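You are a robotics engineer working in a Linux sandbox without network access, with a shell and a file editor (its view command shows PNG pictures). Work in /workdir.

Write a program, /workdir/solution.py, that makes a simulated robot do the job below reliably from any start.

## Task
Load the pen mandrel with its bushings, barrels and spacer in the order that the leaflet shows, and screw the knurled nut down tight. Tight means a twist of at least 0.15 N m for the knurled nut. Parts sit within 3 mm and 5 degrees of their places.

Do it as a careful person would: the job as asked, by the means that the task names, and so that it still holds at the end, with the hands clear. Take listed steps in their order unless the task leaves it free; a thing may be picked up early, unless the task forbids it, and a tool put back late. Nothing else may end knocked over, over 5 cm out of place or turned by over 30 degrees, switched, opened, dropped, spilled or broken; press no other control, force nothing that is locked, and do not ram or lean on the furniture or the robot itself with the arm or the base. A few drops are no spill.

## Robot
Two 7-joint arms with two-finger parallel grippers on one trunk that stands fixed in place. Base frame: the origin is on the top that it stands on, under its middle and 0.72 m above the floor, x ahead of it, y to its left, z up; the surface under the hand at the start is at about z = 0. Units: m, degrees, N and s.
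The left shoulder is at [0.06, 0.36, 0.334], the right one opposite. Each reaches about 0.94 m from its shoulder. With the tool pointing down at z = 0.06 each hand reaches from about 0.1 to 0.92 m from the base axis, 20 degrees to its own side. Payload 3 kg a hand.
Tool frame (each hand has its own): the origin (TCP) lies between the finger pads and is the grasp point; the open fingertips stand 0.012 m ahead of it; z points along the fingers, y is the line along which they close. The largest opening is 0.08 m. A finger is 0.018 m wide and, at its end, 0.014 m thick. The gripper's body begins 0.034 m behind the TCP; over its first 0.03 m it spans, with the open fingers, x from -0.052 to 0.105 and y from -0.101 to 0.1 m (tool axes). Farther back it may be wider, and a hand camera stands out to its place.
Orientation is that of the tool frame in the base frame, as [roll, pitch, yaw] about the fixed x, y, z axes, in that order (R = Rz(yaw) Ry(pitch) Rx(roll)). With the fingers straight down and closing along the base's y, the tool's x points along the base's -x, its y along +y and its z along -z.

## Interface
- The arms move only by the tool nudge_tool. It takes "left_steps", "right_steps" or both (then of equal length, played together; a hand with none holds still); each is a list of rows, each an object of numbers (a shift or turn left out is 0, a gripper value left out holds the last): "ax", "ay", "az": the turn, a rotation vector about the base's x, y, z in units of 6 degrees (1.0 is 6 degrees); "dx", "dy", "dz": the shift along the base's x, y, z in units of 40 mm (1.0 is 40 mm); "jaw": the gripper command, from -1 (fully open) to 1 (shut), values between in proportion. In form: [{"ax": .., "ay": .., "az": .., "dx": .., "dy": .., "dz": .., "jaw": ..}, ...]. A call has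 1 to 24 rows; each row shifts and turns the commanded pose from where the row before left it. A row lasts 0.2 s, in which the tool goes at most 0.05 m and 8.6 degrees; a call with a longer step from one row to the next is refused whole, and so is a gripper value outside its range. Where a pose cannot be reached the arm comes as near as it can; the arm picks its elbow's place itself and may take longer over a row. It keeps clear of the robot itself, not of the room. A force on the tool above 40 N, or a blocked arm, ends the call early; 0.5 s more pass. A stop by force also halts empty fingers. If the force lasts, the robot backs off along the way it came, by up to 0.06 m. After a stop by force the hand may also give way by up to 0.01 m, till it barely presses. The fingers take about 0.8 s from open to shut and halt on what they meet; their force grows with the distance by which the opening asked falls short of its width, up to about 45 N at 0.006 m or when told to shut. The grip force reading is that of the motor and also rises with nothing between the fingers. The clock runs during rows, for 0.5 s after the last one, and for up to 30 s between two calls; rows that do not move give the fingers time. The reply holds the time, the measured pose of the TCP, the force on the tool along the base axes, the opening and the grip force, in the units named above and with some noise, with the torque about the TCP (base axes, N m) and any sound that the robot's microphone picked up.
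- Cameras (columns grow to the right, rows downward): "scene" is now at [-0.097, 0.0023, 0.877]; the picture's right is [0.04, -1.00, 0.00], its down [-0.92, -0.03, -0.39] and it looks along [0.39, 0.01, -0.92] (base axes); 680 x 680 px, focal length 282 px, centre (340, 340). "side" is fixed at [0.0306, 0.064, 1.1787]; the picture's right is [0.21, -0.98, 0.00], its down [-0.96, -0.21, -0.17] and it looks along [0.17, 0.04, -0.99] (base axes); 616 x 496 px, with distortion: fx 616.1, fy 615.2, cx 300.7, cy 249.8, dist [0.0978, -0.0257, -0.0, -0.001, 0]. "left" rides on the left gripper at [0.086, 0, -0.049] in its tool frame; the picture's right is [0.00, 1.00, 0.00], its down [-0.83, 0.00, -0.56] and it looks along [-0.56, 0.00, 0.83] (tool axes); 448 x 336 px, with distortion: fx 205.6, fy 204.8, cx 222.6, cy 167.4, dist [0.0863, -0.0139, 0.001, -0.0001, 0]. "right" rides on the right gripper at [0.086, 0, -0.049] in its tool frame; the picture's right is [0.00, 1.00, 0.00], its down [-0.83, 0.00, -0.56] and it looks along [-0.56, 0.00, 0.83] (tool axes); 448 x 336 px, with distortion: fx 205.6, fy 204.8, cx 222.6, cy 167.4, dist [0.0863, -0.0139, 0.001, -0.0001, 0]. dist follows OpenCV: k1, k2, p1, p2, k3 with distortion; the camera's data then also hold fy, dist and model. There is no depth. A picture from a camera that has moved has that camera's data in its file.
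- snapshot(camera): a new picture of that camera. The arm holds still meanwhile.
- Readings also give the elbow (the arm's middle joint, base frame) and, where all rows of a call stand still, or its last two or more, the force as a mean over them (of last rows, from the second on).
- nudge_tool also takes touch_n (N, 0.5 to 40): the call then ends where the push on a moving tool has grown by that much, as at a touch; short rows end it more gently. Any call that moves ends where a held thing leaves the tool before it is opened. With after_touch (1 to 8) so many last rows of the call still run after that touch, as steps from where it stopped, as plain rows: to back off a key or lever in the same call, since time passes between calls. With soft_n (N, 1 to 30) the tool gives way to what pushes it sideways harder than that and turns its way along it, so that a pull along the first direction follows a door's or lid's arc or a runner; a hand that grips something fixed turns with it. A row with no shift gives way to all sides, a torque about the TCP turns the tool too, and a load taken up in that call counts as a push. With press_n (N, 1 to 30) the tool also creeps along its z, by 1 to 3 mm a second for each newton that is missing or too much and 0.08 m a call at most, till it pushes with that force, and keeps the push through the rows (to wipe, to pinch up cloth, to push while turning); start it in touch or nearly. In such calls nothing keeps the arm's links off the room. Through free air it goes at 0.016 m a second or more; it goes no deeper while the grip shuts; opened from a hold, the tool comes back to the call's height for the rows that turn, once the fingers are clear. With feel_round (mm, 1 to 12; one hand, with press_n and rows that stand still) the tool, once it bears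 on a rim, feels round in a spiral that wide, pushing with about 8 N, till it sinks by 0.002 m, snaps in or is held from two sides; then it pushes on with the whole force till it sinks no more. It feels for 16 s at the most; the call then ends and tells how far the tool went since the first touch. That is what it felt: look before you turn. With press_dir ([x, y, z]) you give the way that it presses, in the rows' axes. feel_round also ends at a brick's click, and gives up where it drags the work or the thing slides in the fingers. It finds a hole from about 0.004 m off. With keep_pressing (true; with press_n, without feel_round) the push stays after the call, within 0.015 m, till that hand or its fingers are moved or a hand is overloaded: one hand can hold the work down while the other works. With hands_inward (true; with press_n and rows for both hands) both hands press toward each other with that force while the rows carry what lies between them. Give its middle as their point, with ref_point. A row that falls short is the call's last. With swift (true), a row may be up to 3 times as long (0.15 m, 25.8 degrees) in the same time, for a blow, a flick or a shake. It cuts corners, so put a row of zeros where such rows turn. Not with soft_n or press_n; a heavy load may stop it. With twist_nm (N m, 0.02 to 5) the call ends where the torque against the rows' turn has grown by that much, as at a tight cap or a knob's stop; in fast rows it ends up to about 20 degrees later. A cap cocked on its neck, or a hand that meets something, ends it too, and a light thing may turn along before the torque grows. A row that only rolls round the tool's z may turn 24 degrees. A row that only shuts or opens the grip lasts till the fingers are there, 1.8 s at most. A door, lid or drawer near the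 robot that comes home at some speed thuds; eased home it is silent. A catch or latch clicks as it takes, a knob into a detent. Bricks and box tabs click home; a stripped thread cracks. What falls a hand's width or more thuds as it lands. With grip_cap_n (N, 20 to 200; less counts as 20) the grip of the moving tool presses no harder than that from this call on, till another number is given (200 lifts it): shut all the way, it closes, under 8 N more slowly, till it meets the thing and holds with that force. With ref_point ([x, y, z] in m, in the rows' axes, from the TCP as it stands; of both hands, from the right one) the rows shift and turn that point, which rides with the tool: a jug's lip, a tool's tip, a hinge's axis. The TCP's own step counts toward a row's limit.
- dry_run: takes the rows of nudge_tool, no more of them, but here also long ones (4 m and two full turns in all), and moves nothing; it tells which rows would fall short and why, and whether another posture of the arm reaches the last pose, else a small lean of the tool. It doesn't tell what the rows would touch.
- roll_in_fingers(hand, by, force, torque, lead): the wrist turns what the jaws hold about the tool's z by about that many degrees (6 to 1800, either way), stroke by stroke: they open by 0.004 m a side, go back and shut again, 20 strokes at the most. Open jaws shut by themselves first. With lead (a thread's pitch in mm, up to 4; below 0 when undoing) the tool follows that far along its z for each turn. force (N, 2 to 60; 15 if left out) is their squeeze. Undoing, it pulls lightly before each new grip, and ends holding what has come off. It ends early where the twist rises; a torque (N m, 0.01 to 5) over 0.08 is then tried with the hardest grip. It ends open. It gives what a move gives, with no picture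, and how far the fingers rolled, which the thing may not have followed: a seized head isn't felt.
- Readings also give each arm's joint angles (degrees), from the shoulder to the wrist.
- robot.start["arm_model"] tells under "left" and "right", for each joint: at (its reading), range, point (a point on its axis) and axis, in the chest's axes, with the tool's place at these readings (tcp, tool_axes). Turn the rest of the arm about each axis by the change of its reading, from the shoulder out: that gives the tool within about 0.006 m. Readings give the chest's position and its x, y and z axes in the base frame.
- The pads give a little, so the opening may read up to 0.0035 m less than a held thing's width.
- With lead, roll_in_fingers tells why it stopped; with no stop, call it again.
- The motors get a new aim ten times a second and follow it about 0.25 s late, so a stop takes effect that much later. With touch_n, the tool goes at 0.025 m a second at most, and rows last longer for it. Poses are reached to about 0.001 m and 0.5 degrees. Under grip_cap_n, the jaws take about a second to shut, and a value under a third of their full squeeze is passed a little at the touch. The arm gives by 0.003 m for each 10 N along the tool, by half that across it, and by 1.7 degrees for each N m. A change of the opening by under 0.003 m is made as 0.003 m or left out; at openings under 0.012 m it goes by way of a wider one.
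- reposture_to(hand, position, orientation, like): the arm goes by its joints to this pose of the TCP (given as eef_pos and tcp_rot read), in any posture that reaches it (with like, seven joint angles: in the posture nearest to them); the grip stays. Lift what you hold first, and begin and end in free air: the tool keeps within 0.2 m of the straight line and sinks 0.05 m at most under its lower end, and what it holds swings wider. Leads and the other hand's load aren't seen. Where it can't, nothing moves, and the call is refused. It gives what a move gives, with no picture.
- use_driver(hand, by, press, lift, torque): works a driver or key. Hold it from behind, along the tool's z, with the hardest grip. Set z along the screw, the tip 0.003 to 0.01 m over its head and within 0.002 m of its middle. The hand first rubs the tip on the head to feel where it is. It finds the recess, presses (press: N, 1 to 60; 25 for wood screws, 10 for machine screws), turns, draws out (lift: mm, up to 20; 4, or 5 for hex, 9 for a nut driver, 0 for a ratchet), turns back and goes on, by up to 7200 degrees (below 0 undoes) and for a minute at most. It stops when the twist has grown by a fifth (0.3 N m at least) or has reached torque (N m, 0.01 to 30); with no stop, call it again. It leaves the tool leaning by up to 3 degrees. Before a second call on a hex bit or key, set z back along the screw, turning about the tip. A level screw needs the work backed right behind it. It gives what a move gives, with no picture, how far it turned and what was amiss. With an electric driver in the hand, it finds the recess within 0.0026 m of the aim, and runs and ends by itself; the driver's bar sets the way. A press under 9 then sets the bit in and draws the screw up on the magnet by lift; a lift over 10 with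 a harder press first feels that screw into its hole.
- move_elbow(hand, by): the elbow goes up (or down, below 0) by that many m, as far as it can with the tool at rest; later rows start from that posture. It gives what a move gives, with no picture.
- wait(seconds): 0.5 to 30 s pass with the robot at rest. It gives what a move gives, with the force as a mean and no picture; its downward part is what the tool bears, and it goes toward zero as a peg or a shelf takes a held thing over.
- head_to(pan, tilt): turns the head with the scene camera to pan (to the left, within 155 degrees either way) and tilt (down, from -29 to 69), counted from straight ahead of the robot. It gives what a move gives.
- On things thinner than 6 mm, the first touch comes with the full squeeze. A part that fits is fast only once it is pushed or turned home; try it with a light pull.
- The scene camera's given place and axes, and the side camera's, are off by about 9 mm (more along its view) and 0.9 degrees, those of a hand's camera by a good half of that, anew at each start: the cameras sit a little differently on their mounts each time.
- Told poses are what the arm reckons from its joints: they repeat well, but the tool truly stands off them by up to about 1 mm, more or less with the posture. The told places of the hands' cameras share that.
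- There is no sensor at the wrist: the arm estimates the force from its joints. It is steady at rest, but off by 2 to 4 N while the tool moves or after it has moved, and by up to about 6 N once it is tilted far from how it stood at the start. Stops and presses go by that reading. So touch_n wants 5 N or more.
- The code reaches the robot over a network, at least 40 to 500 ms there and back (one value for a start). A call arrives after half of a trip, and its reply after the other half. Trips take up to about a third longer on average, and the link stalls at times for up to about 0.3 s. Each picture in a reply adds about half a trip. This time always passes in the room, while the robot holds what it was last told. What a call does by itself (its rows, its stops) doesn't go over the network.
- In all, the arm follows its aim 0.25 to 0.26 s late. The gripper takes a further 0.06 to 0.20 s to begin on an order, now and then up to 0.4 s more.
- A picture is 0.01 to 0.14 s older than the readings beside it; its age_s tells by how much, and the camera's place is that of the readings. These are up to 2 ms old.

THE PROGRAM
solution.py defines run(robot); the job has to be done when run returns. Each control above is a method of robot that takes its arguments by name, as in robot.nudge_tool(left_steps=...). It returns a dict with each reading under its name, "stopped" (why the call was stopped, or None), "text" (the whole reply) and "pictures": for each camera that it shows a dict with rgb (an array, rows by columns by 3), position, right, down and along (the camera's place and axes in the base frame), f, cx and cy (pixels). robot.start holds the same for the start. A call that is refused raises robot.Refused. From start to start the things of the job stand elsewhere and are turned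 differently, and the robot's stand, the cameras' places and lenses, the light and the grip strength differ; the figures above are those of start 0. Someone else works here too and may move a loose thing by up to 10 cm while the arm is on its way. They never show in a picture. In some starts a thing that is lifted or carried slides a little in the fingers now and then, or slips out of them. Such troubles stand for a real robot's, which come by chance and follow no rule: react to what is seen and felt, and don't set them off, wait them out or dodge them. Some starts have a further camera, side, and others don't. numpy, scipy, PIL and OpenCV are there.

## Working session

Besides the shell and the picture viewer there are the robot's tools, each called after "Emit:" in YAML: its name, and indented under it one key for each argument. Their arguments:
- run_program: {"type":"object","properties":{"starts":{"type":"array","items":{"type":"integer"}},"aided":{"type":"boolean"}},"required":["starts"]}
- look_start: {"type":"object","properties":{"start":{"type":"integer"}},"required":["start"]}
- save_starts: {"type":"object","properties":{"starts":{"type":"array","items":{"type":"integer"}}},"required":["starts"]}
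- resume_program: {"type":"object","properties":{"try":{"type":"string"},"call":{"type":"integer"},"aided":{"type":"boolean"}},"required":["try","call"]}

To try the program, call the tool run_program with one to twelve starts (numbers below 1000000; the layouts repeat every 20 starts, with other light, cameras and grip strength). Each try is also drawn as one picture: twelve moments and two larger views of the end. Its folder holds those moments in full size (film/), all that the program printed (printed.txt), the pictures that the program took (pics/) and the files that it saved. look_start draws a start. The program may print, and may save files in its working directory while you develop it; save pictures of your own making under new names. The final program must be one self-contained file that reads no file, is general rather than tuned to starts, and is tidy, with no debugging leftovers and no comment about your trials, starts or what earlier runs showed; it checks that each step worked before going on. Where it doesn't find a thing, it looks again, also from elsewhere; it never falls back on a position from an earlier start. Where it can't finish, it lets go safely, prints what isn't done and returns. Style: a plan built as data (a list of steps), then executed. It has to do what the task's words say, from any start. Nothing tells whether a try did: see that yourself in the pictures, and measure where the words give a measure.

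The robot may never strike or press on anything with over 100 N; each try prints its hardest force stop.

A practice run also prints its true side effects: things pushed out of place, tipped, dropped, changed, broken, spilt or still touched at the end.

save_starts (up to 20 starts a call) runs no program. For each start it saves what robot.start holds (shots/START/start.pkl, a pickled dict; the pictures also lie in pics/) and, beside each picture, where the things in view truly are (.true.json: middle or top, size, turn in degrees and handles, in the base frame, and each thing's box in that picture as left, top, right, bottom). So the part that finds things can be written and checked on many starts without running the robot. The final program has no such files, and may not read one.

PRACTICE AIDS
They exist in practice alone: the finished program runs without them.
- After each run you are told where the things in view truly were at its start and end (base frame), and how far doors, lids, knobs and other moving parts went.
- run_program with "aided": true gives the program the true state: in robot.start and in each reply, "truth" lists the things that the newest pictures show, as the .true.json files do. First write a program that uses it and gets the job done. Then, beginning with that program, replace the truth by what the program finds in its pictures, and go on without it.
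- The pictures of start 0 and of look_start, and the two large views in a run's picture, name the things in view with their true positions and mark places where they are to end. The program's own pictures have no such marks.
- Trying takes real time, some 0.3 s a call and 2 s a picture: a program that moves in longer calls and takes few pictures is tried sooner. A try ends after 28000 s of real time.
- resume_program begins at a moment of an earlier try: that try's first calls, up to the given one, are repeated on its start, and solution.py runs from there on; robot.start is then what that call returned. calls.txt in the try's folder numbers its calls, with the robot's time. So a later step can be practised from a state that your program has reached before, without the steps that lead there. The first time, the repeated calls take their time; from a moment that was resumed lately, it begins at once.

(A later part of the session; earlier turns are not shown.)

```bash
cd /workdir && cat src/40_arm.py
```

```text
# ------------------------------------------------------------------------------------------
# The arms
# ------------------------------------------------------------------------------------------

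EMPTY_PACE, CARRYING_PACE = 0.04, 0.022     # metres a row


class Trouble(Exception):
    """A step did not work."""


class Link:
    """The line to the robot; it keeps the newest readings."""

    def __init__(self, robot):
        self.robot, self.readings = robot, robot.start

    def call(self, control, **arguments):
        try:
            reply = getattr(self.robot, control)(**arguments)
        except self.robot.Refused as refusal:
            raise Trouble(f"{control} was refused: {refusal}") from refusal
        if "left_eef_pos" in reply:
            self.readings = reply
        return reply


def rows_along(positions, attitudes):
    """Rows for nudge_tool that lead from the first place and attitude through the others, and the
    attitude at their end. The robot drops very small steps, so they are whole tenths of a mm and a degree."""
    rows, reached = [], Rotation.from_matrix(attitudes[0])
    for shift, attitude in zip(np.diff(positions.round(4), axis=0), Rotation.from_matrix(attitudes[1:])):
        step = (attitude * reached.inv()).as_rotvec(degrees=True).round(1)
        reached = Rotation.from_rotvec(step, degrees=True) * reached
        rows.append(dict(zip(("dx", "dy", "dz", "ax", "ay", "az"), np.r_[shift / 0.04, step / 6].tolist())))
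    return rows, reached.as_matrix()


class Arm:
    def __init__(self, link, side):
        self.link, self.side = link, side
        start = link.readings
        self.chain = Chain(start["arm_model"][side], np.array(start["chest position"]))
        self.camera_place = (start["pictures"][side]["position"] - self.position) @ self.axes
        self.camera_axes = self.axes.T @ camera_axes(start["pictures"][side])
        self.mount = np.zeros(6)        # how the camera truly sits off its told place
        self.bench = None               # the bench's colour in its camera
        self.last_yaw = 0.0             # keeps count of whole turns
        self.aim = self.position, self.axes
        self.pace = EMPTY_PACE
        self.trail = []                 # the way back to the parking place
        mirror = self.chain.mirror
        self.parking = np.array([0.38, 0.50 * mirror, 0.38, 24 * mirror, 0])
        self.parked = np.array([-24, -38, 0, 147, 0, 71, 0], float)
        self.midway = np.array([0.33, 0.05 * mirror, TRAVEL_HEIGHT, -49 * mirror, 0])    # where detours lead
        way = between(self.parking, self.midway, np.linspace(0, 1, 12), self.chain.shoulder)
        self.midway_posture = self.chain.track(self.parked, way)[0][-1]

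    def reading(self, name):
        return np.array(self.link.readings[f"{self.side}_{name}"], float)

    @property
    def position(self):
        return self.reading("eef_pos")

    @property
    def axes(self):
        return Rotation.from_euler("xyz", self.reading("tcp_rot"), degrees=True).as_matrix()

    @property
    def joints(self):
        return self.reading("joint angles")

    @property
    def opening(self):
        return float(self.reading("gripper_width"))

    @property
    def twist(self):
        """The torque on the tool about the upright, anticlockwise from above."""
        return self.reading("torque")[2]

    @property
    def pose(self):
        return self.as_pose(self.position, self.axes)

    def as_pose(self, position, axes):
        x, y, z = axes.T
        yaw = self.last_yaw + wrap(np.degrees(np.arctan2(-y[0], y[1])) - self.last_yaw)
        return np.r_[position, yaw, np.degrees(np.arctan2(x[2], -z[2]))]

    def gaps_along(self, way, obstacles):
        """The arm's clearance all along a way that leads straight from here through these poses."""
        poses = [between(start, goal, np.linspace(0, 1, 17)[1:]) for start, goal in zip([self.pose, *way], way)]
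        postures = self.chain.track(self.joints, np.concatenate(poses))[0]
        return clearance(*self.chain.spheres(postures, self.opening), obstacles)

    def look(self):
        return View(self.link.call("snapshot", camera=self.side)["pictures"][self.side], self)

    def control(self, name, **arguments):
        """A control that moves this arm by itself."""
        reply = self.link.call(name, hand=self.side, **arguments)
        self.aim = self.position, self.axes
        return reply

    def play(self, positions, attitudes, **options):
        """Lead the tool through places and attitudes, a row each; tells why it was stopped, if it was."""
        for first in range(0, len(positions), 22):
            places, axes = positions[first:first + 22], attitudes[first:first + 22]
            rows, reached = rows_along(np.vstack([self.aim[0], places]), np.concatenate([self.aim[1][None], axes]))
            stopped = self.link.call("nudge_tool", **{f"{self.side}_steps": rows + [{}]}, **options)["stopped"]
            self.last_yaw = self.pose[3]
            askew = np.degrees(Rotation.from_matrix(self.axes @ reached.T).magnitude())
            if stopped or np.linalg.norm(self.position - places[-1]) > 0.006 or askew > 3:
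                self.aim = self.position, self.axes
                return stopped or "it fell short"
            self.aim = places[-1], reached
        return None

    def try_move(self, goal, pivot=None, pace=None, **options):
        start, pace = self.as_pose(*self.aim), pace or self.pace
        fine = between(start, goal, np.linspace(0, 1, 21), pivot)
        length = np.linalg.norm(np.diff(fine[:, :3], axis=0), axis=1).max() * 20
        count = int(max(length / pace, np.linalg.norm(fine[-1, 3:] - fine[0, 3:]) / 7)) + 1
        poses = between(start, goal, np.arange(1, count + 1) / count, pivot)
        return self.play(poses[:, :3], tool_axes(poses), **options)

    def move(self, goal, pivot=None, pace=None, **options):
        stopped = self.try_move(goal, pivot, pace, **options)
        if stopped:
            raise Trouble(f"the {self.side} hand did not get where it was sent: {stopped}")

    def shift(self, steps, **options):
        """Shift the tool from its aim by these steps, a row each."""
        return self.play(self.aim[0] + np.cumsum(steps, axis=0), np.tile(self.aim[1], (len(steps), 1, 1)), **options)

    def sink(self, by, pace=0.01, **options):
        """Straight down, or up for a value below 0."""
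        count, line = int(abs(by) / pace) + 1, self.aim[0][:2]
        stopped = self.shift([-by / count * UP] * count, **options)
        if stopped and "touch_n" in options:        # a touch leaves the aim on the line
            self.aim = np.r_[line, self.aim[0][2]], self.aim[1]
        return stopped

    def set_opening(self, opening):
        for _ in range(3):
            if not self.link.call("nudge_tool", **{f"{self.side}_steps": [{"jaw": float(1 - opening / 0.04)}]})["stopped"]:
                return
            self.aim = self.position, self.axes

    def swivel(self, posture):
        """Change the posture in small steps, so that the tool hardly stirs."""
        start, (position, axes) = self.joints, self.aim
        place = dict(position=position.tolist(),
                     orientation=Rotation.from_matrix(axes).as_euler("xyz", degrees=True).tolist())
        count = int(np.ceil((np.abs(posture - start).max() - 4) / 25))
        for step in range(1, count + 1):
            like = start + (posture - start) * step / count
            stopped = self.control("reposture_to", like=like.tolist(), **place)["stopped"]
            if stopped:
                raise Trouble(f"the {self.side} arm could not change its posture: {stopped}")
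            self.aim = position, axes

    def travel(self, hover, posture):
        """Across to a hover pose, swinging round the shoulder, and into a posture."""
        self.trail.append([self.pose, self.joints, None])
        self.move(hover, self.chain.shoulder)
        self.trail[-1][2] = self.joints
        self.swivel(posture)

    def retrace(self):
        """Undo the last travel."""
        pose, posture, arrival = self.trail[-1]
        if arrival is not None:
            with suppress(Trouble):
                self.swivel(arrival)
        self.move(pose, self.chain.shoulder)
        self.trail.pop()
        self.swivel(posture)
```

```bash
cd /workdir && cat src/45_grasps.py
```

```text
# ------------------------------------------------------------------------------------------
# Grasps
# ------------------------------------------------------------------------------------------

def lowest_tcp(tilt):
    """The height of the TCP over a surface at which the fingertips just clear it."""
    return FINGERTIP * np.cos(np.radians(tilt)) + 0.009 * np.abs(np.sin(np.radians(tilt))) + 0.0015


@dataclass
class Grasps:
    """Ways to take a part that is this wide between the pads: the hand's poses, the tilt at which each
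    would put it down or on the rod, and whether it is fit for the rod."""
    span: float
    opening: float
    poses: np.ndarray
    merits: np.ndarray
    tilts: np.ndarray
    for_rod: np.ndarray


CRAMPED_TILTS = np.arange(-45, 66, 5.0)
MERE_MOVE = -35         # the merit of a grasp that leaves a fallen part lying


def combinations(*choices):
    return [values.ravel() for values in np.meshgrid(*choices)]


def grasps_at(part, span, opening, places, yaw, tilt, merits, put, for_rod):
    """The grasps at these places, with the fingertips clear of the floor and the palm clear of the part."""
    heights = np.maximum(places[:, 2], part.floor + lowest_tcp(tilt) + 0.004 * (part.floor > 0.01))
    poses, palm = np.c_[places[:, :2], heights, yaw, tilt], gripper_spheres(opening, 1)[6:28]
    centres = poses[:, None, :3] + palm[:, :3] @ np.swapaxes(tool_axes(poses), -1, -2)
    clear = (distance(centres, [part.obstacle]) - palm[:, 3]).min(1) > 0.002
    return Grasps(span, opening, poses[clear], (merits - 0.12 * np.abs(tilt))[clear], put[clear], for_rod[clear])


def side_grasps(part, cramped):
    """Grasps across a part's bore at any tilt, and many more for a cramped place. On a fallen part,
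    those that can stand it up again are preferred."""
    kind, lying = part.kind, part.lean == 90
    if lying or kind.square:
        faces = part.yaw + np.arange(-540, 541, 180 if lying else 90)
        skews = np.arange(-32, 33, 8) if cramped else (0, -12, 12)
    else:
        faces, skews = np.arange(-360, 360, 7.5 if cramped else 10.0), (0,)
    leeway = kind.height / 2 if lying else 0.012 if kind.square else 0.007      # how far off its middle it still holds
    face, skew, tilt, aside = combinations(faces, skews, CRAMPED_TILTS if cramped else np.arange(-40, 61, 10.0),
                                           np.linspace(-1, 1, 7 if kind.square else 5) if cramped else (0,))

    lean = part.lean * (np.cos(np.radians(face - part.yaw)) if lying else 1)
    choices = np.stack([tilt - lean + turns * (360 if kind.hub else 180) for turns in (-1, 0, 1)])
    limited = np.clip(choices, np.minimum(tilt, -40 if kind.square else -30), np.maximum(tilt, 50))
    best = np.abs(choices - limited).argmin(0)[None]
    upright, put = np.take_along_axis(choices, best, 0)[0], np.take_along_axis(limited, best, 0)[0]
    useful = (np.abs(upright - put) <= 11) | ((part.lean == 180) & (np.abs(put - tilt) >= 80))

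    offset, lift = aside * leeway, kind.square * (kind.height / 2 - 0.008)
    if lying and kind.square:       # a barrel is stood up by the end that is to be its top
        top = np.sign(tilt - put)
        offset, lift = offset if cramped else 0.010 * top * useful, 0
        useful &= offset * top > 0.005
        aside = np.maximum(np.abs(offset) - 0.010, 0) / (leeway - 0.010)
    for_rod = useful & (np.abs(upright - put) < 1) & (np.abs(skew) < 20) & (np.abs(put) < 55) & (np.abs(aside) < 0.7)
    if kind.hub:
        for_rod &= (tilt == 0) & (aside == 0)
    return grasps_at(part, kind.width, kind.width * (1.32 if kind.square else 1) + 0.012,
                     part.centre + heading(face) * offset[:, None] + lift * UP, face + skew, tilt,
                     -0.3 * np.abs(skew) - 14 * aside ** 2 + MERE_MOVE * ~useful, np.where(useful, put, tilt), for_rod)


def end_grasps(part):
    """Grasps on the ends of a fallen part, to move it from where its sides can't be got at."""
    kind = part.kind
    face, skew, tilt, aside = combinations(part.yaw + np.arange(-450, 451, 180), np.arange(-30, 31, 7.5), CRAMPED_TILTS,
                                           np.linspace(-1, 1, 5))
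    return grasps_at(part, kind.height, np.hypot(kind.height, kind.width) + 0.008,
                     part.centre + heading(face) * aside[:, None] * kind.width / 2, face + skew, tilt,
                     -0.3 * np.abs(skew) - 14 * aside ** 2 + MERE_MOVE, tilt, np.zeros(len(tilt), bool))


def grasps_on(part):
    """Sets of grasps on a part, the plainest first."""
    yield side_grasps(part, cramped=False)
    yield side_grasps(part, cramped=True)
    if part.lean == 90:
        yield end_grasps(part)


@dataclass
class Take:
    """How a part is to be taken, and at which tilt it then goes on the rod or the bench."""
    part: Part
    arm: Arm
    reach: Reach
    span: float
    opening: float
    tilt: float
    for_rod: bool


class Hold:
    """A part as it sits in an arm's fingers: its centre and axes in the tool frame."""

    def __init__(self, arm, part):
        self.arm, self.kind, self.span = arm, part.kind, arm.opening
        self.centre = (part.centre - arm.position) @ arm.axes * [1, 0, 1]
        self.axes = arm.axes.T @ part.axes
        if part.kind.square or part.lean == 90:
            flat = np.abs(self.axes[1]).argmax()    # the pads bring one of its axes into line
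            line = self.axes[:, flat] * np.sign(self.axes[1, flat])
            self.axes = Rotation.align_vectors([[0, 1, 0]], [line])[0].as_matrix() @ self.axes

    @property
    def lost(self):
        return self.arm.opening < min(self.kind.width, self.kind.height) / 2

    @property
    def tip(self):
        """The middle of the part's lower end."""
        return self.arm.position + self.arm.axes @ (self.centre - self.axes[:, 2] * self.kind.height / 2)

    def resting(self, spot, yaw, tilt):
        """The hand's pose at which the part touches the bench at this spot."""
        pose = np.array([*spot, yaw, tilt])
        centre, axes = tool_axes(pose) @ self.centre, tool_axes(pose) @ self.axes
        pose[:2] -= centre[:2]
        pose[2] = max(self.kind.underside(axes[:, 2]) - centre[2], lowest_tcp(tilt) - 0.0005)
        return pose

    def let_fall(self, pose):
        """The part as it would come to rest on the bench from this pose of the hand."""
        centre, axes = pose[:3] + tool_axes(pose) @ self.centre, tool_axes(pose) @ self.axes
        lean = 90 * round(np.degrees(np.arccos(np.clip(axes[2, 2], -1, 1))) / 90)
        ahead = axes[:, 2 if lean == 90 else 0]
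        centre[2] = (self.kind.width if lean == 90 else self.kind.height) / 2
        return Part(self.kind, centre, np.degrees(np.arctan2(ahead[1], ahead[0])), lean * (lean == 90 or self.kind.hub > 0))

    def has_slid(self):
        """Look whether the part has slid in the fingers, and if so, take its new place there."""
        view = self.arm.look().study([], self.arm.bench)
        down = -view.tool[2] * [1, 0, 1]
        aside = np.cross(down, [0, 1, 0])

        def moved(slides):
            return (self.centre + slides[..., :1] * down + slides[..., 1:2] * aside,
                    turn([0, 1, 0], slides[..., 2]) @ self.axes)

        def score(slides):
            centres, axes = moved(slides)
            return (likeness(self.kind, view.tcp + centres @ view.tool.T, view.tool @ axes, [view], 0.0007)
                    - np.abs(slides) @ [3, 30, 0.004])

        slide = search(score, [0.004, 0, 0], [0.001, 0.001, 5], [12, 2, 4], 2)[0]
        if np.hypot(*slide[:2]) < 0.0025 and abs(slide[2]) < 7:
            return False
        self.centre, self.axes = moved(slide)
        return True
```

```bash
cd /workdir && cat src/50_job.py
```

```text
# ------------------------------------------------------------------------------------------
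# The job
# ------------------------------------------------------------------------------------------

ORDER = (STEEL, WALNUT, BRASS, MAPLE, STEEL, SPACER, NUT)       # as the leaflet shows it
LOWEST_AT_ROD = 0.160                                           # lower down, the rod meets the palm
NEAR_LOOKS = ((0.15, 0.0), (0.35, 0.0), (0.35, 0.25), (0.18, 0.20))     # on the left, and mirrored
FAR_LOOKS = ((0.30, 0.45), (0.52, 0.42), (0.52, 0.20), (0.0, 0.16), (0.30, 0.65), (0.08, 0.58))
NUT_START = ROD_TOP - 0.002                                     # where the nut meets the thread
NUT_GRIP = 0.195                                                # the pads cover the nut all its way down
STROKE = -35.0 * np.arange(1, 8)                                # the stops of one stroke on the nut
TIGHT = 0.15                                                    # N m
OUTLINE_CONTRAST = 0.13                                         # a part shows more, the bare rod less
PECKS = [(0, 0)] + [(radius * np.cos(angle), radius * np.sin(angle)) for radius, count in ((0.0013, 6), (0.0026, 12))
                    for angle in np.arange(count) * 2 * np.pi / count]


class Job:
    def __init__(self, robot):
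        self.link = Link(robot)
        self.arms = [Arm(self.link, "left"), Arm(self.link, "right")]
        self.loader = None      # the arm that works at the rod
        self.at_rod = False     # whether a part has been brought over the rod and may be on it
        self.foot = None        # [x, y, yaw] of the mandrel
        self.leaflet = None     # [x, y, yaw] of the leaflet's lower edge
        self.parts = []         # the loose parts
        self.loaded = []        # the kinds on the rod, from below
        self.held = None        # the part in the fingers
        self.views = []         # the views from which the cameras were calibrated
        self.aimed = None       # the arm and the pose of the reach under way
        self.failed = []        # the reaches that did not work

    # -- getting about ---------------------------------------------------------------------

    @property
    def rod(self):
        return self.foot * [1, 1, 0]

    @property
    def seat(self):
        return COLLAR_TOP + sum(kind.height for kind in self.loaded)

    def other(self, arm):
        return self.arms[arm is self.arms[0]]

    def facing(self, arm, points):
        outward = points[..., :2] - arm.chain.shoulder[:2]
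        return np.degrees(np.arctan2(outward[..., 1], outward[..., 0]))

    def mandrel(self, loaded):
        """The foot, the rod and the parts on it, as obstacles."""
        axes, seat = turn(UP, self.foot[2]), COLLAR_TOP
        shapes = [box(self.rod + FOOT[2] / 2 * UP, FOOT, axes), capsule(self.rod, self.rod + (COLLAR_TOP - 0.008) * UP, 0.009),
                  capsule(self.rod, self.rod + (ROD_TOP - 0.003) * UP, 0.004)]
        for kind in loaded:
            shapes.append(box(self.rod + (seat + kind.height / 2) * UP, [kind.width, kind.width, kind.height], axes))
            seat += kind.height
        return shapes

    def room(self, arm):
        """What this arm must keep clear of, but for the mandrel and the parts; the other arm is parked."""
        other = self.other(arm)
        return (CAMERA_POST + WALL_AND_SHELF + arm.chain.stand() + other.chain.stand()
                + other.chain.body(other.parked) + [leaflet_obstacle(self.leaflet)])

    def obstacles(self, arm, but=None, loaded=None):
        parts = [part.obstacle for part in self.parts if part is not but]
        return self.room(arm) + self.mandrel(loaded or self.loaded) + parts

    def plan(self, arm, poses, merits, opening, obstacles, detour=True):
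        """The best reach of an arm to one of these poses, directly or by a detour."""
        twist = np.abs(poses[:, 3] - self.facing(arm, poses))
        merits = merits - 0.01 * twist
        for failed_arm, pose in self.failed:
            merits = merits - 12 * (failed_arm is arm) * (np.abs(poses - pose) < [0.02, 0.02, 0.02, 25, 15]).all(1)
        usable = np.flatnonzero(twist < 205)
        poses, obstacles = poses[usable], obstacles + self.arms[0].chain.keep_out() + self.arms[1].chain.keep_out()
        task = (poses, *ways_down(poses, gripper_spheres(opening, arm.chain.mirror), obstacles), merits[usable], opening, obstacles)
        reaches = find_reaches(arm.chain, arm.joints, arm.pose, *task)[:1]
        if detour and not (reaches and reaches[0].merit > -10):
            reaches += [replace(reach, merit=reach.merit - 3, detour=True)
                        for reach in find_reaches(arm.chain, arm.midway_posture, arm.midway, *task)]
        best = max(reaches, key=lambda reach: reach.merit, default=None)
        return best and replace(best, choice=usable[best.choice])

    def go(self, arm, reach):
        """Bring an arm to a reach's hover pose, with the other arm out of the way."""
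        self.park(self.other(arm))
        if reach.detour:
            self.withdraw(arm, arm.midway, arm.midway_posture)
        self.aimed = arm, reach.pose
        arm.travel(reach.hover, reach.posture)

    def check_way(self, arm, way, obstacles):
        if arm.gaps_along(way, obstacles).min() < 0:
            raise Trouble(f"the {arm.side} hand's way is not free")

    def rise(self, arm):
        """Bring a hand up from wherever it has stopped: straight off the rod, else by the freest slant."""
        if arm.position[2] < TRAVEL_HEIGHT - 0.005:
            goals = [hover_over(arm.pose)] if self.at_rod else hovers_over(arm.pose)
            arm.move(max(goals, key=lambda goal: np.minimum(arm.gaps_along([goal], self.obstacles(arm)), 0.002).sum()))

    def withdraw(self, arm, pose, posture):
        """Bring an arm to a pose in the open, if need be by the way that it came."""
        while arm.trail and not self.plan(arm, pose[None], 0, arm.opening, self.obstacles(arm), detour=False):
            arm.retrace()
        arm.travel(pose, posture)

    def park(self, arm):
        if arm.trail:
            self.withdraw(arm, arm.parking, arm.parked)
            arm.trail.clear()

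    def park_both(self):
        for arm in self.arms:
            arm.travel(arm.parking, arm.parked)
            arm.trail.clear()

    # -- finding things --------------------------------------------------------------------

    def find_mandrel(self):
        for pan, tilt in ((0, 65), (20, 60), (-20, 60)):
            self.link.call("head_to", pan=pan, tilt=tilt)
            view = View(self.link.call("snapshot", camera="scene")["pictures"]["scene"])
            self.foot, self.leaflet = find_foot(view), find_leaflet([view])
            if self.foot is not None and self.leaflet is not None:
                self.loader = min(self.arms, key=lambda arm: abs(np.linalg.norm((self.rod - arm.chain.shoulder)[:2]) - 0.48))
                return
        raise Trouble("the mandrel or the leaflet is not to be seen")

    def calibrate(self):
        """See the foot from several sides with each hand; this gives the cameras' mounts and the rod's place."""
        self.views = []
        for arm in (self.other(self.loader), self.loader):
            facing, views = self.facing(arm, self.rod), []
            for side, opening in ((-110, 0.08), (-20, 0.05), (70, 0.03), (160, 0.05)):
                poses = np.array([[*(self.rod + heading(facing) * out)[:2], TRAVEL_HEIGHT, facing + side + off, tilt]
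                                  for out in (0, 0.04, 0.08) for off in range(-30, 31, 10) for tilt in (0, 10)])
                merits = (-100 * np.linalg.norm(poses[:, :2] - self.rod[:2], axis=1)
                          - 0.1 * np.abs(poses[:, 3] - facing - side) - 0.2 * poses[:, 4])
                reach = self.plan(arm, poses, merits, 0.08, grown(self.obstacles(arm), 0.015))
                if reach:
                    self.go(arm, reach)
                    arm.set_opening(opening)
                    views.append(arm.look())
            self.fit_mount(arm, views)
            views += self.scan(arm, NEAR_LOOKS)
            self.fit_mount(arm, views)
            self.views += [(arm, view) for view in views]

    def fit_mount(self, arm, views):
        """Fit an arm's camera to its views, and take the places of the foot and the leaflet from them."""
        fit = fit_camera(views, self.foot) if views else None
        if fit is None:
            raise Trouble(f"the {arm.side} hand's camera does not show the mandrel's foot well")
        arm.mount, self.foot = fit
        views = [view.remount(arm.mount) for view in views] + [view for _, view in self.views]
        leaflet = find_leaflet(views, self.leaflet, (0.006, 0.008, 2), (8, 13, 5))
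        self.leaflet = self.leaflet if leaflet is None else leaflet

    def study(self, arm, view, more=()):
        arm.bench = view.study(self.room(arm) + self.mandrel(self.loaded) + list(more), arm.bench).bench
        return view

    def look(self, arm):
        return self.study(arm, arm.look())

    def scan(self, arm, points):
        """Views of these points on the bench, mirrored to the arm's side, as far as it can give them."""
        views = []
        for x, y in points:
            poses = np.array([[x, y * arm.chain.mirror, 0, yaw, tilt]
                              for yaw in range(-240, 241, 30) for tilt in (30, 20, 10, 0)], float)
            camera, along = tool_axes(poses) @ arm.camera_place, tool_axes(poses) @ arm.camera_axes[:, 2]
            poses[:, :3] += along * ((TRAVEL_HEIGHT + camera[:, 2:]) / along[:, 2:]) - camera
            reach = self.plan(arm, poses, 0.1 * poses[:, 4], 0.08, self.obstacles(arm))
            if reach:
                self.go(arm, reach)
                arm.set_opening(0.08)
                views.append(self.look(arm))
        return views

    def missing(self):
        """The kinds of the loose parts whose places are not known."""
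        return list((Counter(ORDER[len(self.loaded):]) - Counter(part.kind for part in self.parts)).elements())

    def update(self, views):
        """Bring the list of loose parts up to date with these views."""
        self.parts = find_parts(views, grid([0.27, 0], [0.40, 0.75], 0.002, 0.01), ORDER[len(self.loaded):], self.parts)

    def look_closer(self, sightings):
        """Seek what is missing close beside the known parts, and on the mandrel's foot."""
        for on_foot in (False, True):
            if self.missing():
                for arm, view in sightings:
                    view.study(self.room(arm) + self.mandrel(self.loaded)[on_foot:] + [part.obstacle for part in self.parts], arm.bench)
                points = grid(self.rod, FOOT[:2] / 2, 0.002, FOOT[2] + 0.01) if on_foot else grid([0.27, 0], [0.40, 0.75], 0.002, 0.01)
                self.parts += find_parts([view for _, view in sightings], points, self.missing(), [])
        for arm, view in sightings:
            self.study(arm, view)

    def find_all(self):
        self.update([self.study(arm, view) for arm, view in self.views])
        self.look_closer(self.views)
        self.seek(lambda: not self.missing())

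    def seek(self, found):
        """Look over the bench, ever farther afield, till what is sought is found."""
        sightings = []
        first = self.aimed[0] if self.aimed else self.loader
        for arm, points in ((first, NEAR_LOOKS), (self.other(first), NEAR_LOOKS), (self.other(first), FAR_LOOKS), (first, FAR_LOOKS)):
            if found():
                return
            sightings += [(arm, view) for view in self.scan(arm, points)]
            self.update([view for _, view in sightings])
            self.look_closer(sightings)
        if not found():
            raise Trouble(f"not to be seen: {', '.join(kind.name for kind in self.missing())}")

    def inspect(self, part):
        """Look at a part afresh, with each hand."""
        x, y = part.centre[:2]
        views = [view for arm in self.arms for view in self.scan(arm, [(x, y * arm.chain.mirror)])]
        self.parts.remove(part)
        self.update(views)

    def follow(self, part, views):
        """The part as these views show it, if the last of them shows that it is still there."""
        self.update(views if fit_part(part, views[-1:], 0.006).score > LEAST_SCORE else views[-1:])
        for seen in self.parts:
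            if seen.kind is part.kind and seen.lean == part.lean and np.linalg.norm(seen.centre - part.centre) < 0.007:
                if part.lean != 90 or abs(wrap(seen.yaw - part.yaw, 360 if part.kind.hub else 180)) < 30:
                    return seen
        raise Trouble(f"the {part.kind.name} is not as it was last seen")

    # -- handling parts --------------------------------------------------------------------

    def best_take(self, part, for_rod, loaded=None):
        """The best way for either hand to take a part, if there is one; the rod is loaded as it is or as told."""
        best = None
        for grasps in grasps_on(part):
            for arm in (self.loader, self.other(self.loader)):
                fit = grasps.for_rod & for_rod & (arm is self.loader)
                merits = grasps.merits - 12 * (for_rod & ~fit) - 3 * (arm is not self.loader)
                if best is None or best.reach.merit < merits.max():
                    reach = self.plan(arm, grasps.poses, merits, grasps.opening, self.obstacles(arm, part, loaded))
                    if reach and (best is None or reach.merit > best.reach.merit):
                        best = Take(part, arm, reach, grasps.span, grasps.opening, grasps.tilts[reach.choice], fit[reach.choice])
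            if best and best.reach.merit > -16 - 10 * for_rod:
                break
        return best

    def pick(self, take):
        """Take a part, looking at it on the way down, and lift it."""
        part, arm, reach, opening = take.part, take.arm, take.reach, take.opening
        self.go(arm, reach)
        arm.set_opening(opening)
        pose, views = reach.pose.copy(), []
        for gap in (0.09, 0.035, 0):
            views.append(self.look(arm))
            seen = self.follow(part, views)
            pose[:2] += (seen.centre - part.centre)[:2]
            pose[3] += wrap(seen.yaw - part.yaw, 90) if part.kind.square or part.lean == 90 else 0
            part = seen
            halt = reach.above(pose, max(2 * part.centre[2] - part.floor - pose[2], 0) + gap) if gap else pose
            self.check_way(arm, [halt, pose], self.obstacles(arm, part))
            guard = dict(touch_n=12) if reach.clearance < 0.012 or not gap else {}
            arm.move(halt, pace=None if gap else 0.01, **guard)
        arm.set_opening(0)
        self.parts.remove(part)
        if abs(arm.opening - take.span + 0.001) > (0.008 if part.lean == 90 and not take.for_rod else 0.002):
            arm.set_opening(opening)
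            raise Trouble(f"what the fingers shut on is not the {part.kind.name}")
        self.held, arm.pace = Hold(arm, part), CARRYING_PACE
< truncated lines 278-286 >
...elf.rod[1] / 2], [0.16, 0.3], 0.02).reshape(-1, 3)
        tall = self.room(self.loader) + self.mandrel(ORDER)
        gap = np.min([distance(spots + height * UP, tall) for height in (0.02, 0.06, 0.11, 0.2)], axis=0)
        gap = np.minimum(gap, distance(spots + 0.01 * UP, [part.obstacle for part in self.parts]) * 1.8)
        merit = np.minimum(gap, 0.13) - 0.05 * np.linalg.norm(spots - self.rod, axis=1)
        for worker in {arm, self.loader}:
            off = np.abs(np.linalg.norm((spots - worker.chain.shoulder)[:, :2], axis=1) - 0.46)
            merit -= np.maximum(off - 0.08, 0) + 0.02 * off
        chosen = []
        for _ in range(20):
            spot = spots[merit.argmax()]
            merit[np.linalg.norm(spots - spot, axis=1) < 0.045] = -np.inf
            poses = np.array([[*spot[:2], lowest_tcp(0), yaw, 0] for yaw in range(-240, 241, 20)])
            reach = self.plan(self.loader, poses, 0, 0.04, self.obstacles(self.loader, loaded=ORDER))
            chosen += [spot] if reach and reach.merit > -8 else []
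            if len(chosen) == 4:
                break
        return chosen

    def choose_spot(self, tilt):
        """A free spot for what the hand holds and the reach to it, at this tilt or else at a smaller one.
        A part that will not stand upright there has to lie so that it is good to take again."""
        hold, arm = self.held, self.held.arm
        spots, yaws = self.free_spots(arm), np.arange(-330, 331, 15.0)
        poses = np.reshape([hold.resting(spot, yaw, tilt) for spot in spots for yaw in yaws], (-1, 5))
        merits, choices = -3.0 * np.repeat(np.arange(len(spots)), len(yaws)), []
        for _ in range(5):
            reach = self.plan(arm, poses, merits, hold.span + FINGER_ROOM, grown(self.obstacles(arm), 0.005))
            if reach is None:
                break
            part = hold.let_fall(reach.pose)
            again = self.best_take(part, False) if part.lean else None
            choices.append((reach.merit + (again.reach.merit if again else -100), spots[reach.choice // len(yaws)], reach))
            if not part.lean or (again and again.reach.merit > -27):
                break
            merits = merits - 30 * (np.abs(wrap(poses[:, 3] - reach.pose[3])) < 35)
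        if not choices and abs(tilt) > 15:
            return self.choose_spot(tilt - 8 * np.sign(tilt))
        if not choices:
            raise Trouble(f"there is no free spot for the {hold.kind.name}")
        return max(choices, key=lambda choice: choice[0])[1:]

    def put_down(self, tilt):
        """Put what the hand holds on a free spot, with the tool at this tilt."""
        hold, arm = self.held, self.held.arm
        spot, reach = self.choose_spot(tilt)
        self.go(arm, reach)
        arm.move(reach.above(reach.pose, 0.035))
        hold.has_slid()
        pose = hold.resting(spot, *reach.pose[3:])
        arm.try_move(pose, pace=0.005, touch_n=8)
        self.let_go()
        self.parts.append(hold.let_fall(pose))
        arm.move(reach.above(pose, 0.06), pace=0.02)
        views = [self.look(arm)]
        arm.move(reach.hover)
        self.update(views + [self.look(arm)])

    def let_go(self):
        self.held.arm.set_opening(self.held.span + FINGER_ROOM)
        self.held.arm.pace, self.held = EMPTY_PACE, None

    def make_room(self):
        """Move parts away from the rod that would be hard to take once it is loaded."""
        for kind in KINDS:
            stack = ORDER[:len(ORDER) - 1 - ORDER[::-1].index(kind)]
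            near = [part for part in self.parts if part.kind is kind and np.linalg.norm((part.centre - self.rod)[:2]) < 0.11]
            for part in near[:1] if len(near) < 2 else near[1:]:
                later = self.best_take(part, False, stack)
                if later is None or later.reach.merit < -16:
                    now = self.best_take(part, False)
                    if now and (later is None or now.reach.merit > later.reach.merit + 4):
                        self.pick(now)
                        self.put_down(now.tilt)

    def fetch(self, kind):
        """Bring a part of this kind over the rod, upright in the loading hand."""
        for _ in range(5):
            self.seek(lambda: any(part.kind is kind for part in self.parts))
            parts = [part for part in self.parts if part.kind is kind]
            takes = [self.best_take(part, True) for part in parts]
            if not any(takes):
                takes = [self.best_take(other, False) for other in self.parts if other not in parts
                         and any(np.linalg.norm(other.centre - part.centre) < 0.13 for part in parts)]
            if not any(takes):
                self.inspect(parts[0])
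                raise Trouble(f"neither hand reaches the {kind.name}")
            take = max(filter(None, takes), key=lambda take: take.reach.merit)
            self.pick(take)
            if take.for_rod and self.carry_to_rod(take.tilt):
                return
            self.put_down(take.tilt)
        raise Trouble(f"the {kind.name} could not be brought within reach")

    # -- at the rod ------------------------------------------------------------------------

    def reach_for_rod(self, yaw_step, tilt=0, centre=(0, 0, 0)):
        """A reach that brings this point of the loading tool on to the rod, if there is one."""
        arm, yaws = self.loader, self.foot[2] + np.arange(-360, 361, yaw_step)
        poses = np.array([[*self.rod[:2], LOWEST_AT_ROD, yaw, tilt] for yaw in yaws])
        poses[:, :2] -= (tool_axes(poses) @ centre)[:, :2]
        return self.plan(arm, poses, -0.03 * np.abs(yaws - self.facing(arm, self.rod)), 0.04, self.room(arm))

    def carry_to_rod(self, tilt):
        """Carry the held part over the rod, a barrel square with the foot; tells whether there was a way."""
        self.check_hold()
        reach = self.reach_for_rod(90 if self.held.kind.square else 15, tilt, self.held.centre)
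        if reach:
            self.at_rod = True
            self.go(self.loader, reach)
            self.check_hold()
        return bool(reach)

    def aim_at_rod(self, target):
        """Bring the held part's lower end just over the rod's top, always from above, which takes up the joints' play."""
        for _ in range(4):
            miss = (target - self.held.tip) * [1, 1, 0]
            drop = self.held.tip[2] - (ROD_TOP + 0.004)
            if np.linalg.norm(miss) < 0.0003 and abs(drop) < 0.0015:
                break
            lift = max(0.010 - drop, 0.0)
            stopped = self.loader.shift([lift * UP] + [miss / 2] * 2 + [-(lift + drop) / 4 * UP] * 4, touch_n=12)
            if stopped:
                raise Trouble(f"the {self.held.kind.name} did not get over the rod: {stopped}")

    def thread_on(self):
        """Feel the held part on to the rod."""
        for offset in PECKS:
            self.aim_at_rod(self.rod + turn(UP, self.loader.pose[3])[:, :2] @ offset)
            self.loader.sink(0.010, pace=0.002, touch_n=10)
            self.check_hold()
            if self.held.tip[2] < ROD_TOP - 0.004:
                return
        raise Trouble(f"the {self.held.kind.name} does not go on to the rod")

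    def is_on_rod(self, kind, height):
        """Look from the side, and in doubt from other sides, whether a part sits on the rod at this height."""
        arm, contrasts = self.loader, []
        yaws = self.facing(arm, self.rod) + np.arange(-195, 196, 15)
        level = max(height + kind.height / 2 + 0.05, 0.11)
        poses = np.array([[*(self.rod - 0.08 * heading(yaw))[:2], level, yaw, 0] for yaw in yaws])
        merits = -0.03 * np.abs(yaws - yaws.mean())
        for _ in range(3):
            reach = self.plan(arm, poses, merits, 0.08, self.obstacles(arm, loaded=self.loaded + [kind]))
            if reach is None:
                raise Trouble("there is no room to look at the rod")
            merits = merits - 20 * (np.abs(wrap(yaws - reach.pose[3])) < 40)
            self.go(arm, reach)
            arm.set_opening(0.08)
            arm.move(reach.pose)
            contrasts.append(outline_on_rod(self.look(arm), kind, self.rod + height * UP))
            arm.move(reach.hover)
            if abs(np.mean(contrasts) - OUTLINE_CONTRAST) > 0.05:
                break
        return np.mean(contrasts) > OUTLINE_CONTRAST

    def load(self, kind):
        """Put a part on the rod, unless it has slid on to it already, and see that it has gone down to its seat."""
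        arm = self.loader
        if not (self.at_rod and self.is_on_rod(kind, self.seat)):
            self.at_rod = False
            self.fetch(kind)
            self.thread_on()
            arm.sink(min(self.held.tip[2] - self.seat + 0.002, arm.position[2] - LOWEST_AT_ROD), pace=0.005, touch_n=12)
            self.let_go()
            arm.sink(arm.position[2] - TRAVEL_HEIGHT, pace=0.03)
            if not self.is_on_rod(kind, self.seat):
                raise Trouble(f"the {kind.name} is not in its seat")
        self.loaded.append(kind)
        self.at_rod = False

    # -- the nut ---------------------------------------------------------------------------

    def wind_back(self, height):
        """Turn the loading hand back over the rod, till a stroke lies in the middle of its wrist's range."""
        arm = self.loader
        sense = np.sign(arm.chain.forward(arm.joints)[3][6, 2])
        yaw = arm.pose[3] + sense * (arm.chain.limits[6].mean() - arm.joints[6]) - STROKE[-1] / 2
        pose = np.r_[self.rod[:2], height, yaw, 0]
        self.check_way(arm, [pose], self.room(arm))
        arm.move(pose)

    def stroke(self):
        """Turn the gripped nut clockwise down the rod; gives the twist that was felt against it at each stop."""
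        arm, twists = self.loader, []
        offset, yaw = arm.aim[0] - self.rod, arm.pose[3]
        self.check_way(arm, [arm.pose + [0, 0, 0, STROKE[-1], 0]], self.room(arm))
        for angle in STROKE:
            arm.move(np.r_[self.rod + turn(UP, angle) @ offset + PITCH * angle / 360 * UP, yaw + angle, 0])
            twists.append(arm.twist)
        return twists

    def start_nut(self):
        """Press the nut lightly on the rod, turn it, and try with a light pull whether the thread has caught."""
        arm = self.loader
        if self.at_rod and self.is_on_rod(NUT, NUT_START):
            return
        self.at_rod = False
        self.fetch(NUT)
        self.wind_back(TRAVEL_HEIGHT)
        self.check_hold()
        self.aim_at_rod(self.rod)
        arm.sink(0.012, pace=0.002, touch_n=8)
        arm.sink(0.001)
        self.stroke()
        height = arm.position[2]
        arm.sink(-0.004)
        if self.held.lost or arm.position[2] > height + 0.0015:
            raise Trouble("the nut has not caught the thread")
        arm.sink(0.003)
        self.let_go()
        arm.sink(arm.position[2] - TRAVEL_HEIGHT, pace=0.03)

    def tighten(self):
        """Run the nut down stroke by stroke under the hardest grip, till it is tight, and see that it is home.

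        A single reading of the twist is rough, so each stop is averaged over the last four strokes."""
        arm, twists, idle = self.loader, [], []
        reach = self.reach_for_rod(15)
        if reach is None:
            raise Trouble("there is no way to the nut")
        self.go(arm, reach)
        arm.set_opening(NUT.width + FINGER_ROOM)
        self.wind_back(TRAVEL_HEIGHT)
        while len(twists) < 4 or np.mean(twists[-4:], axis=0).max() - np.mean(idle) < TIGHT:
            if len(twists) == 16:
                raise Trouble("the nut does not get tight")
            self.wind_back(NUT_GRIP)
            idle.append(arm.twist)
            arm.set_opening(0)
            if abs(arm.opening - NUT.width + 0.001) > 0.002:
                raise Trouble("what the fingers shut on is not the nut")
            twists.append(self.stroke())
            arm.set_opening(NUT.width + FINGER_ROOM)
            idle.append(arm.twist)
        height = nut_height(arm.look().study([], arm.bench), self.rod)
        arm.sink(arm.position[2] - TRAVEL_HEIGHT, pace=0.03)
        if height is None or abs(height - self.seat) > 0.003:
            raise Trouble("the nut is not down on the spacer")
        self.loaded.append(NUT)
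        self.at_rod = False

    # -- troubles and the end --------------------------------------------------------------

    def recover(self):
        """Get the hands up and empty after a trouble, and look what has become of things."""
        arm = self.aimed[0] if self.aimed else None
        if arm is None:
            return
        self.link.call("wait", seconds=2)
        if self.held and self.held.lost:
            self.let_go()
        elif not self.held:
            self.failed.append(self.aimed)
            if arm.reading("finger_force") > 5:
                arm.set_opening(min(arm.opening + 0.014, 0.08))
        self.rise(arm)
        if self.held:
            self.put_down(arm.pose[4])
        elif arm.bench is not None:
            self.update([self.look(arm)])

    def clear_away(self):
        for arm in self.arms:
            self.park(arm)

    def give_up(self):
        """Put down what is held, at worst right below the hand, and take the hands away."""
        with suppress(Exception):
            self.recover()
        with suppress(Exception):
            if self.held:
                arm = self.held.arm
                arm.sink(arm.position[2] - FINGERTIP, touch_n=8)
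                self.let_go()
                arm.sink(arm.position[2] - TRAVEL_HEIGHT)
            self.clear_away()


@dataclass(frozen=True)
class Step:
    title: str
    action: object
    arguments: tuple = ()
    attempts: int = 4


PLAN = [
    Step("park the arms", Job.park_both),
    Step("find the mandrel and the leaflet", Job.find_mandrel),
    Step("calibrate the hands' cameras", Job.calibrate),
    Step("find the parts", Job.find_all),
    Step("make room round the rod", Job.make_room, attempts=14),
    *[Step(f"load the {kind.name}", Job.load, (kind,), attempts=14) for kind in ORDER[:-1]],
    Step("start the nut on the thread", Job.start_nut, attempts=14),
    Step("screw the nut down tight", Job.tighten, attempts=3),
    Step("take the hands clear", Job.clear_away),
]


def carry_out(job, step):
    """Try a step till it has worked; tells whether it did."""
    for attempt in range(step.attempts):
        try:
            if attempt:
                job.recover()
            step.action(job, *step.arguments)
            return True
        except Exception as trouble:
            print(f"Could not {step.title}: {trouble}.")
    return False


def run(robot):
    job = Job(robot)
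    for index, step in enumerate(PLAN):
        if not carry_out(job, step):
            job.give_up()
            print("Not done:", "; ".join(step.title for step in PLAN[index:]) + ".")
            return
    print("The mandrel is loaded and the nut is tight.")
```

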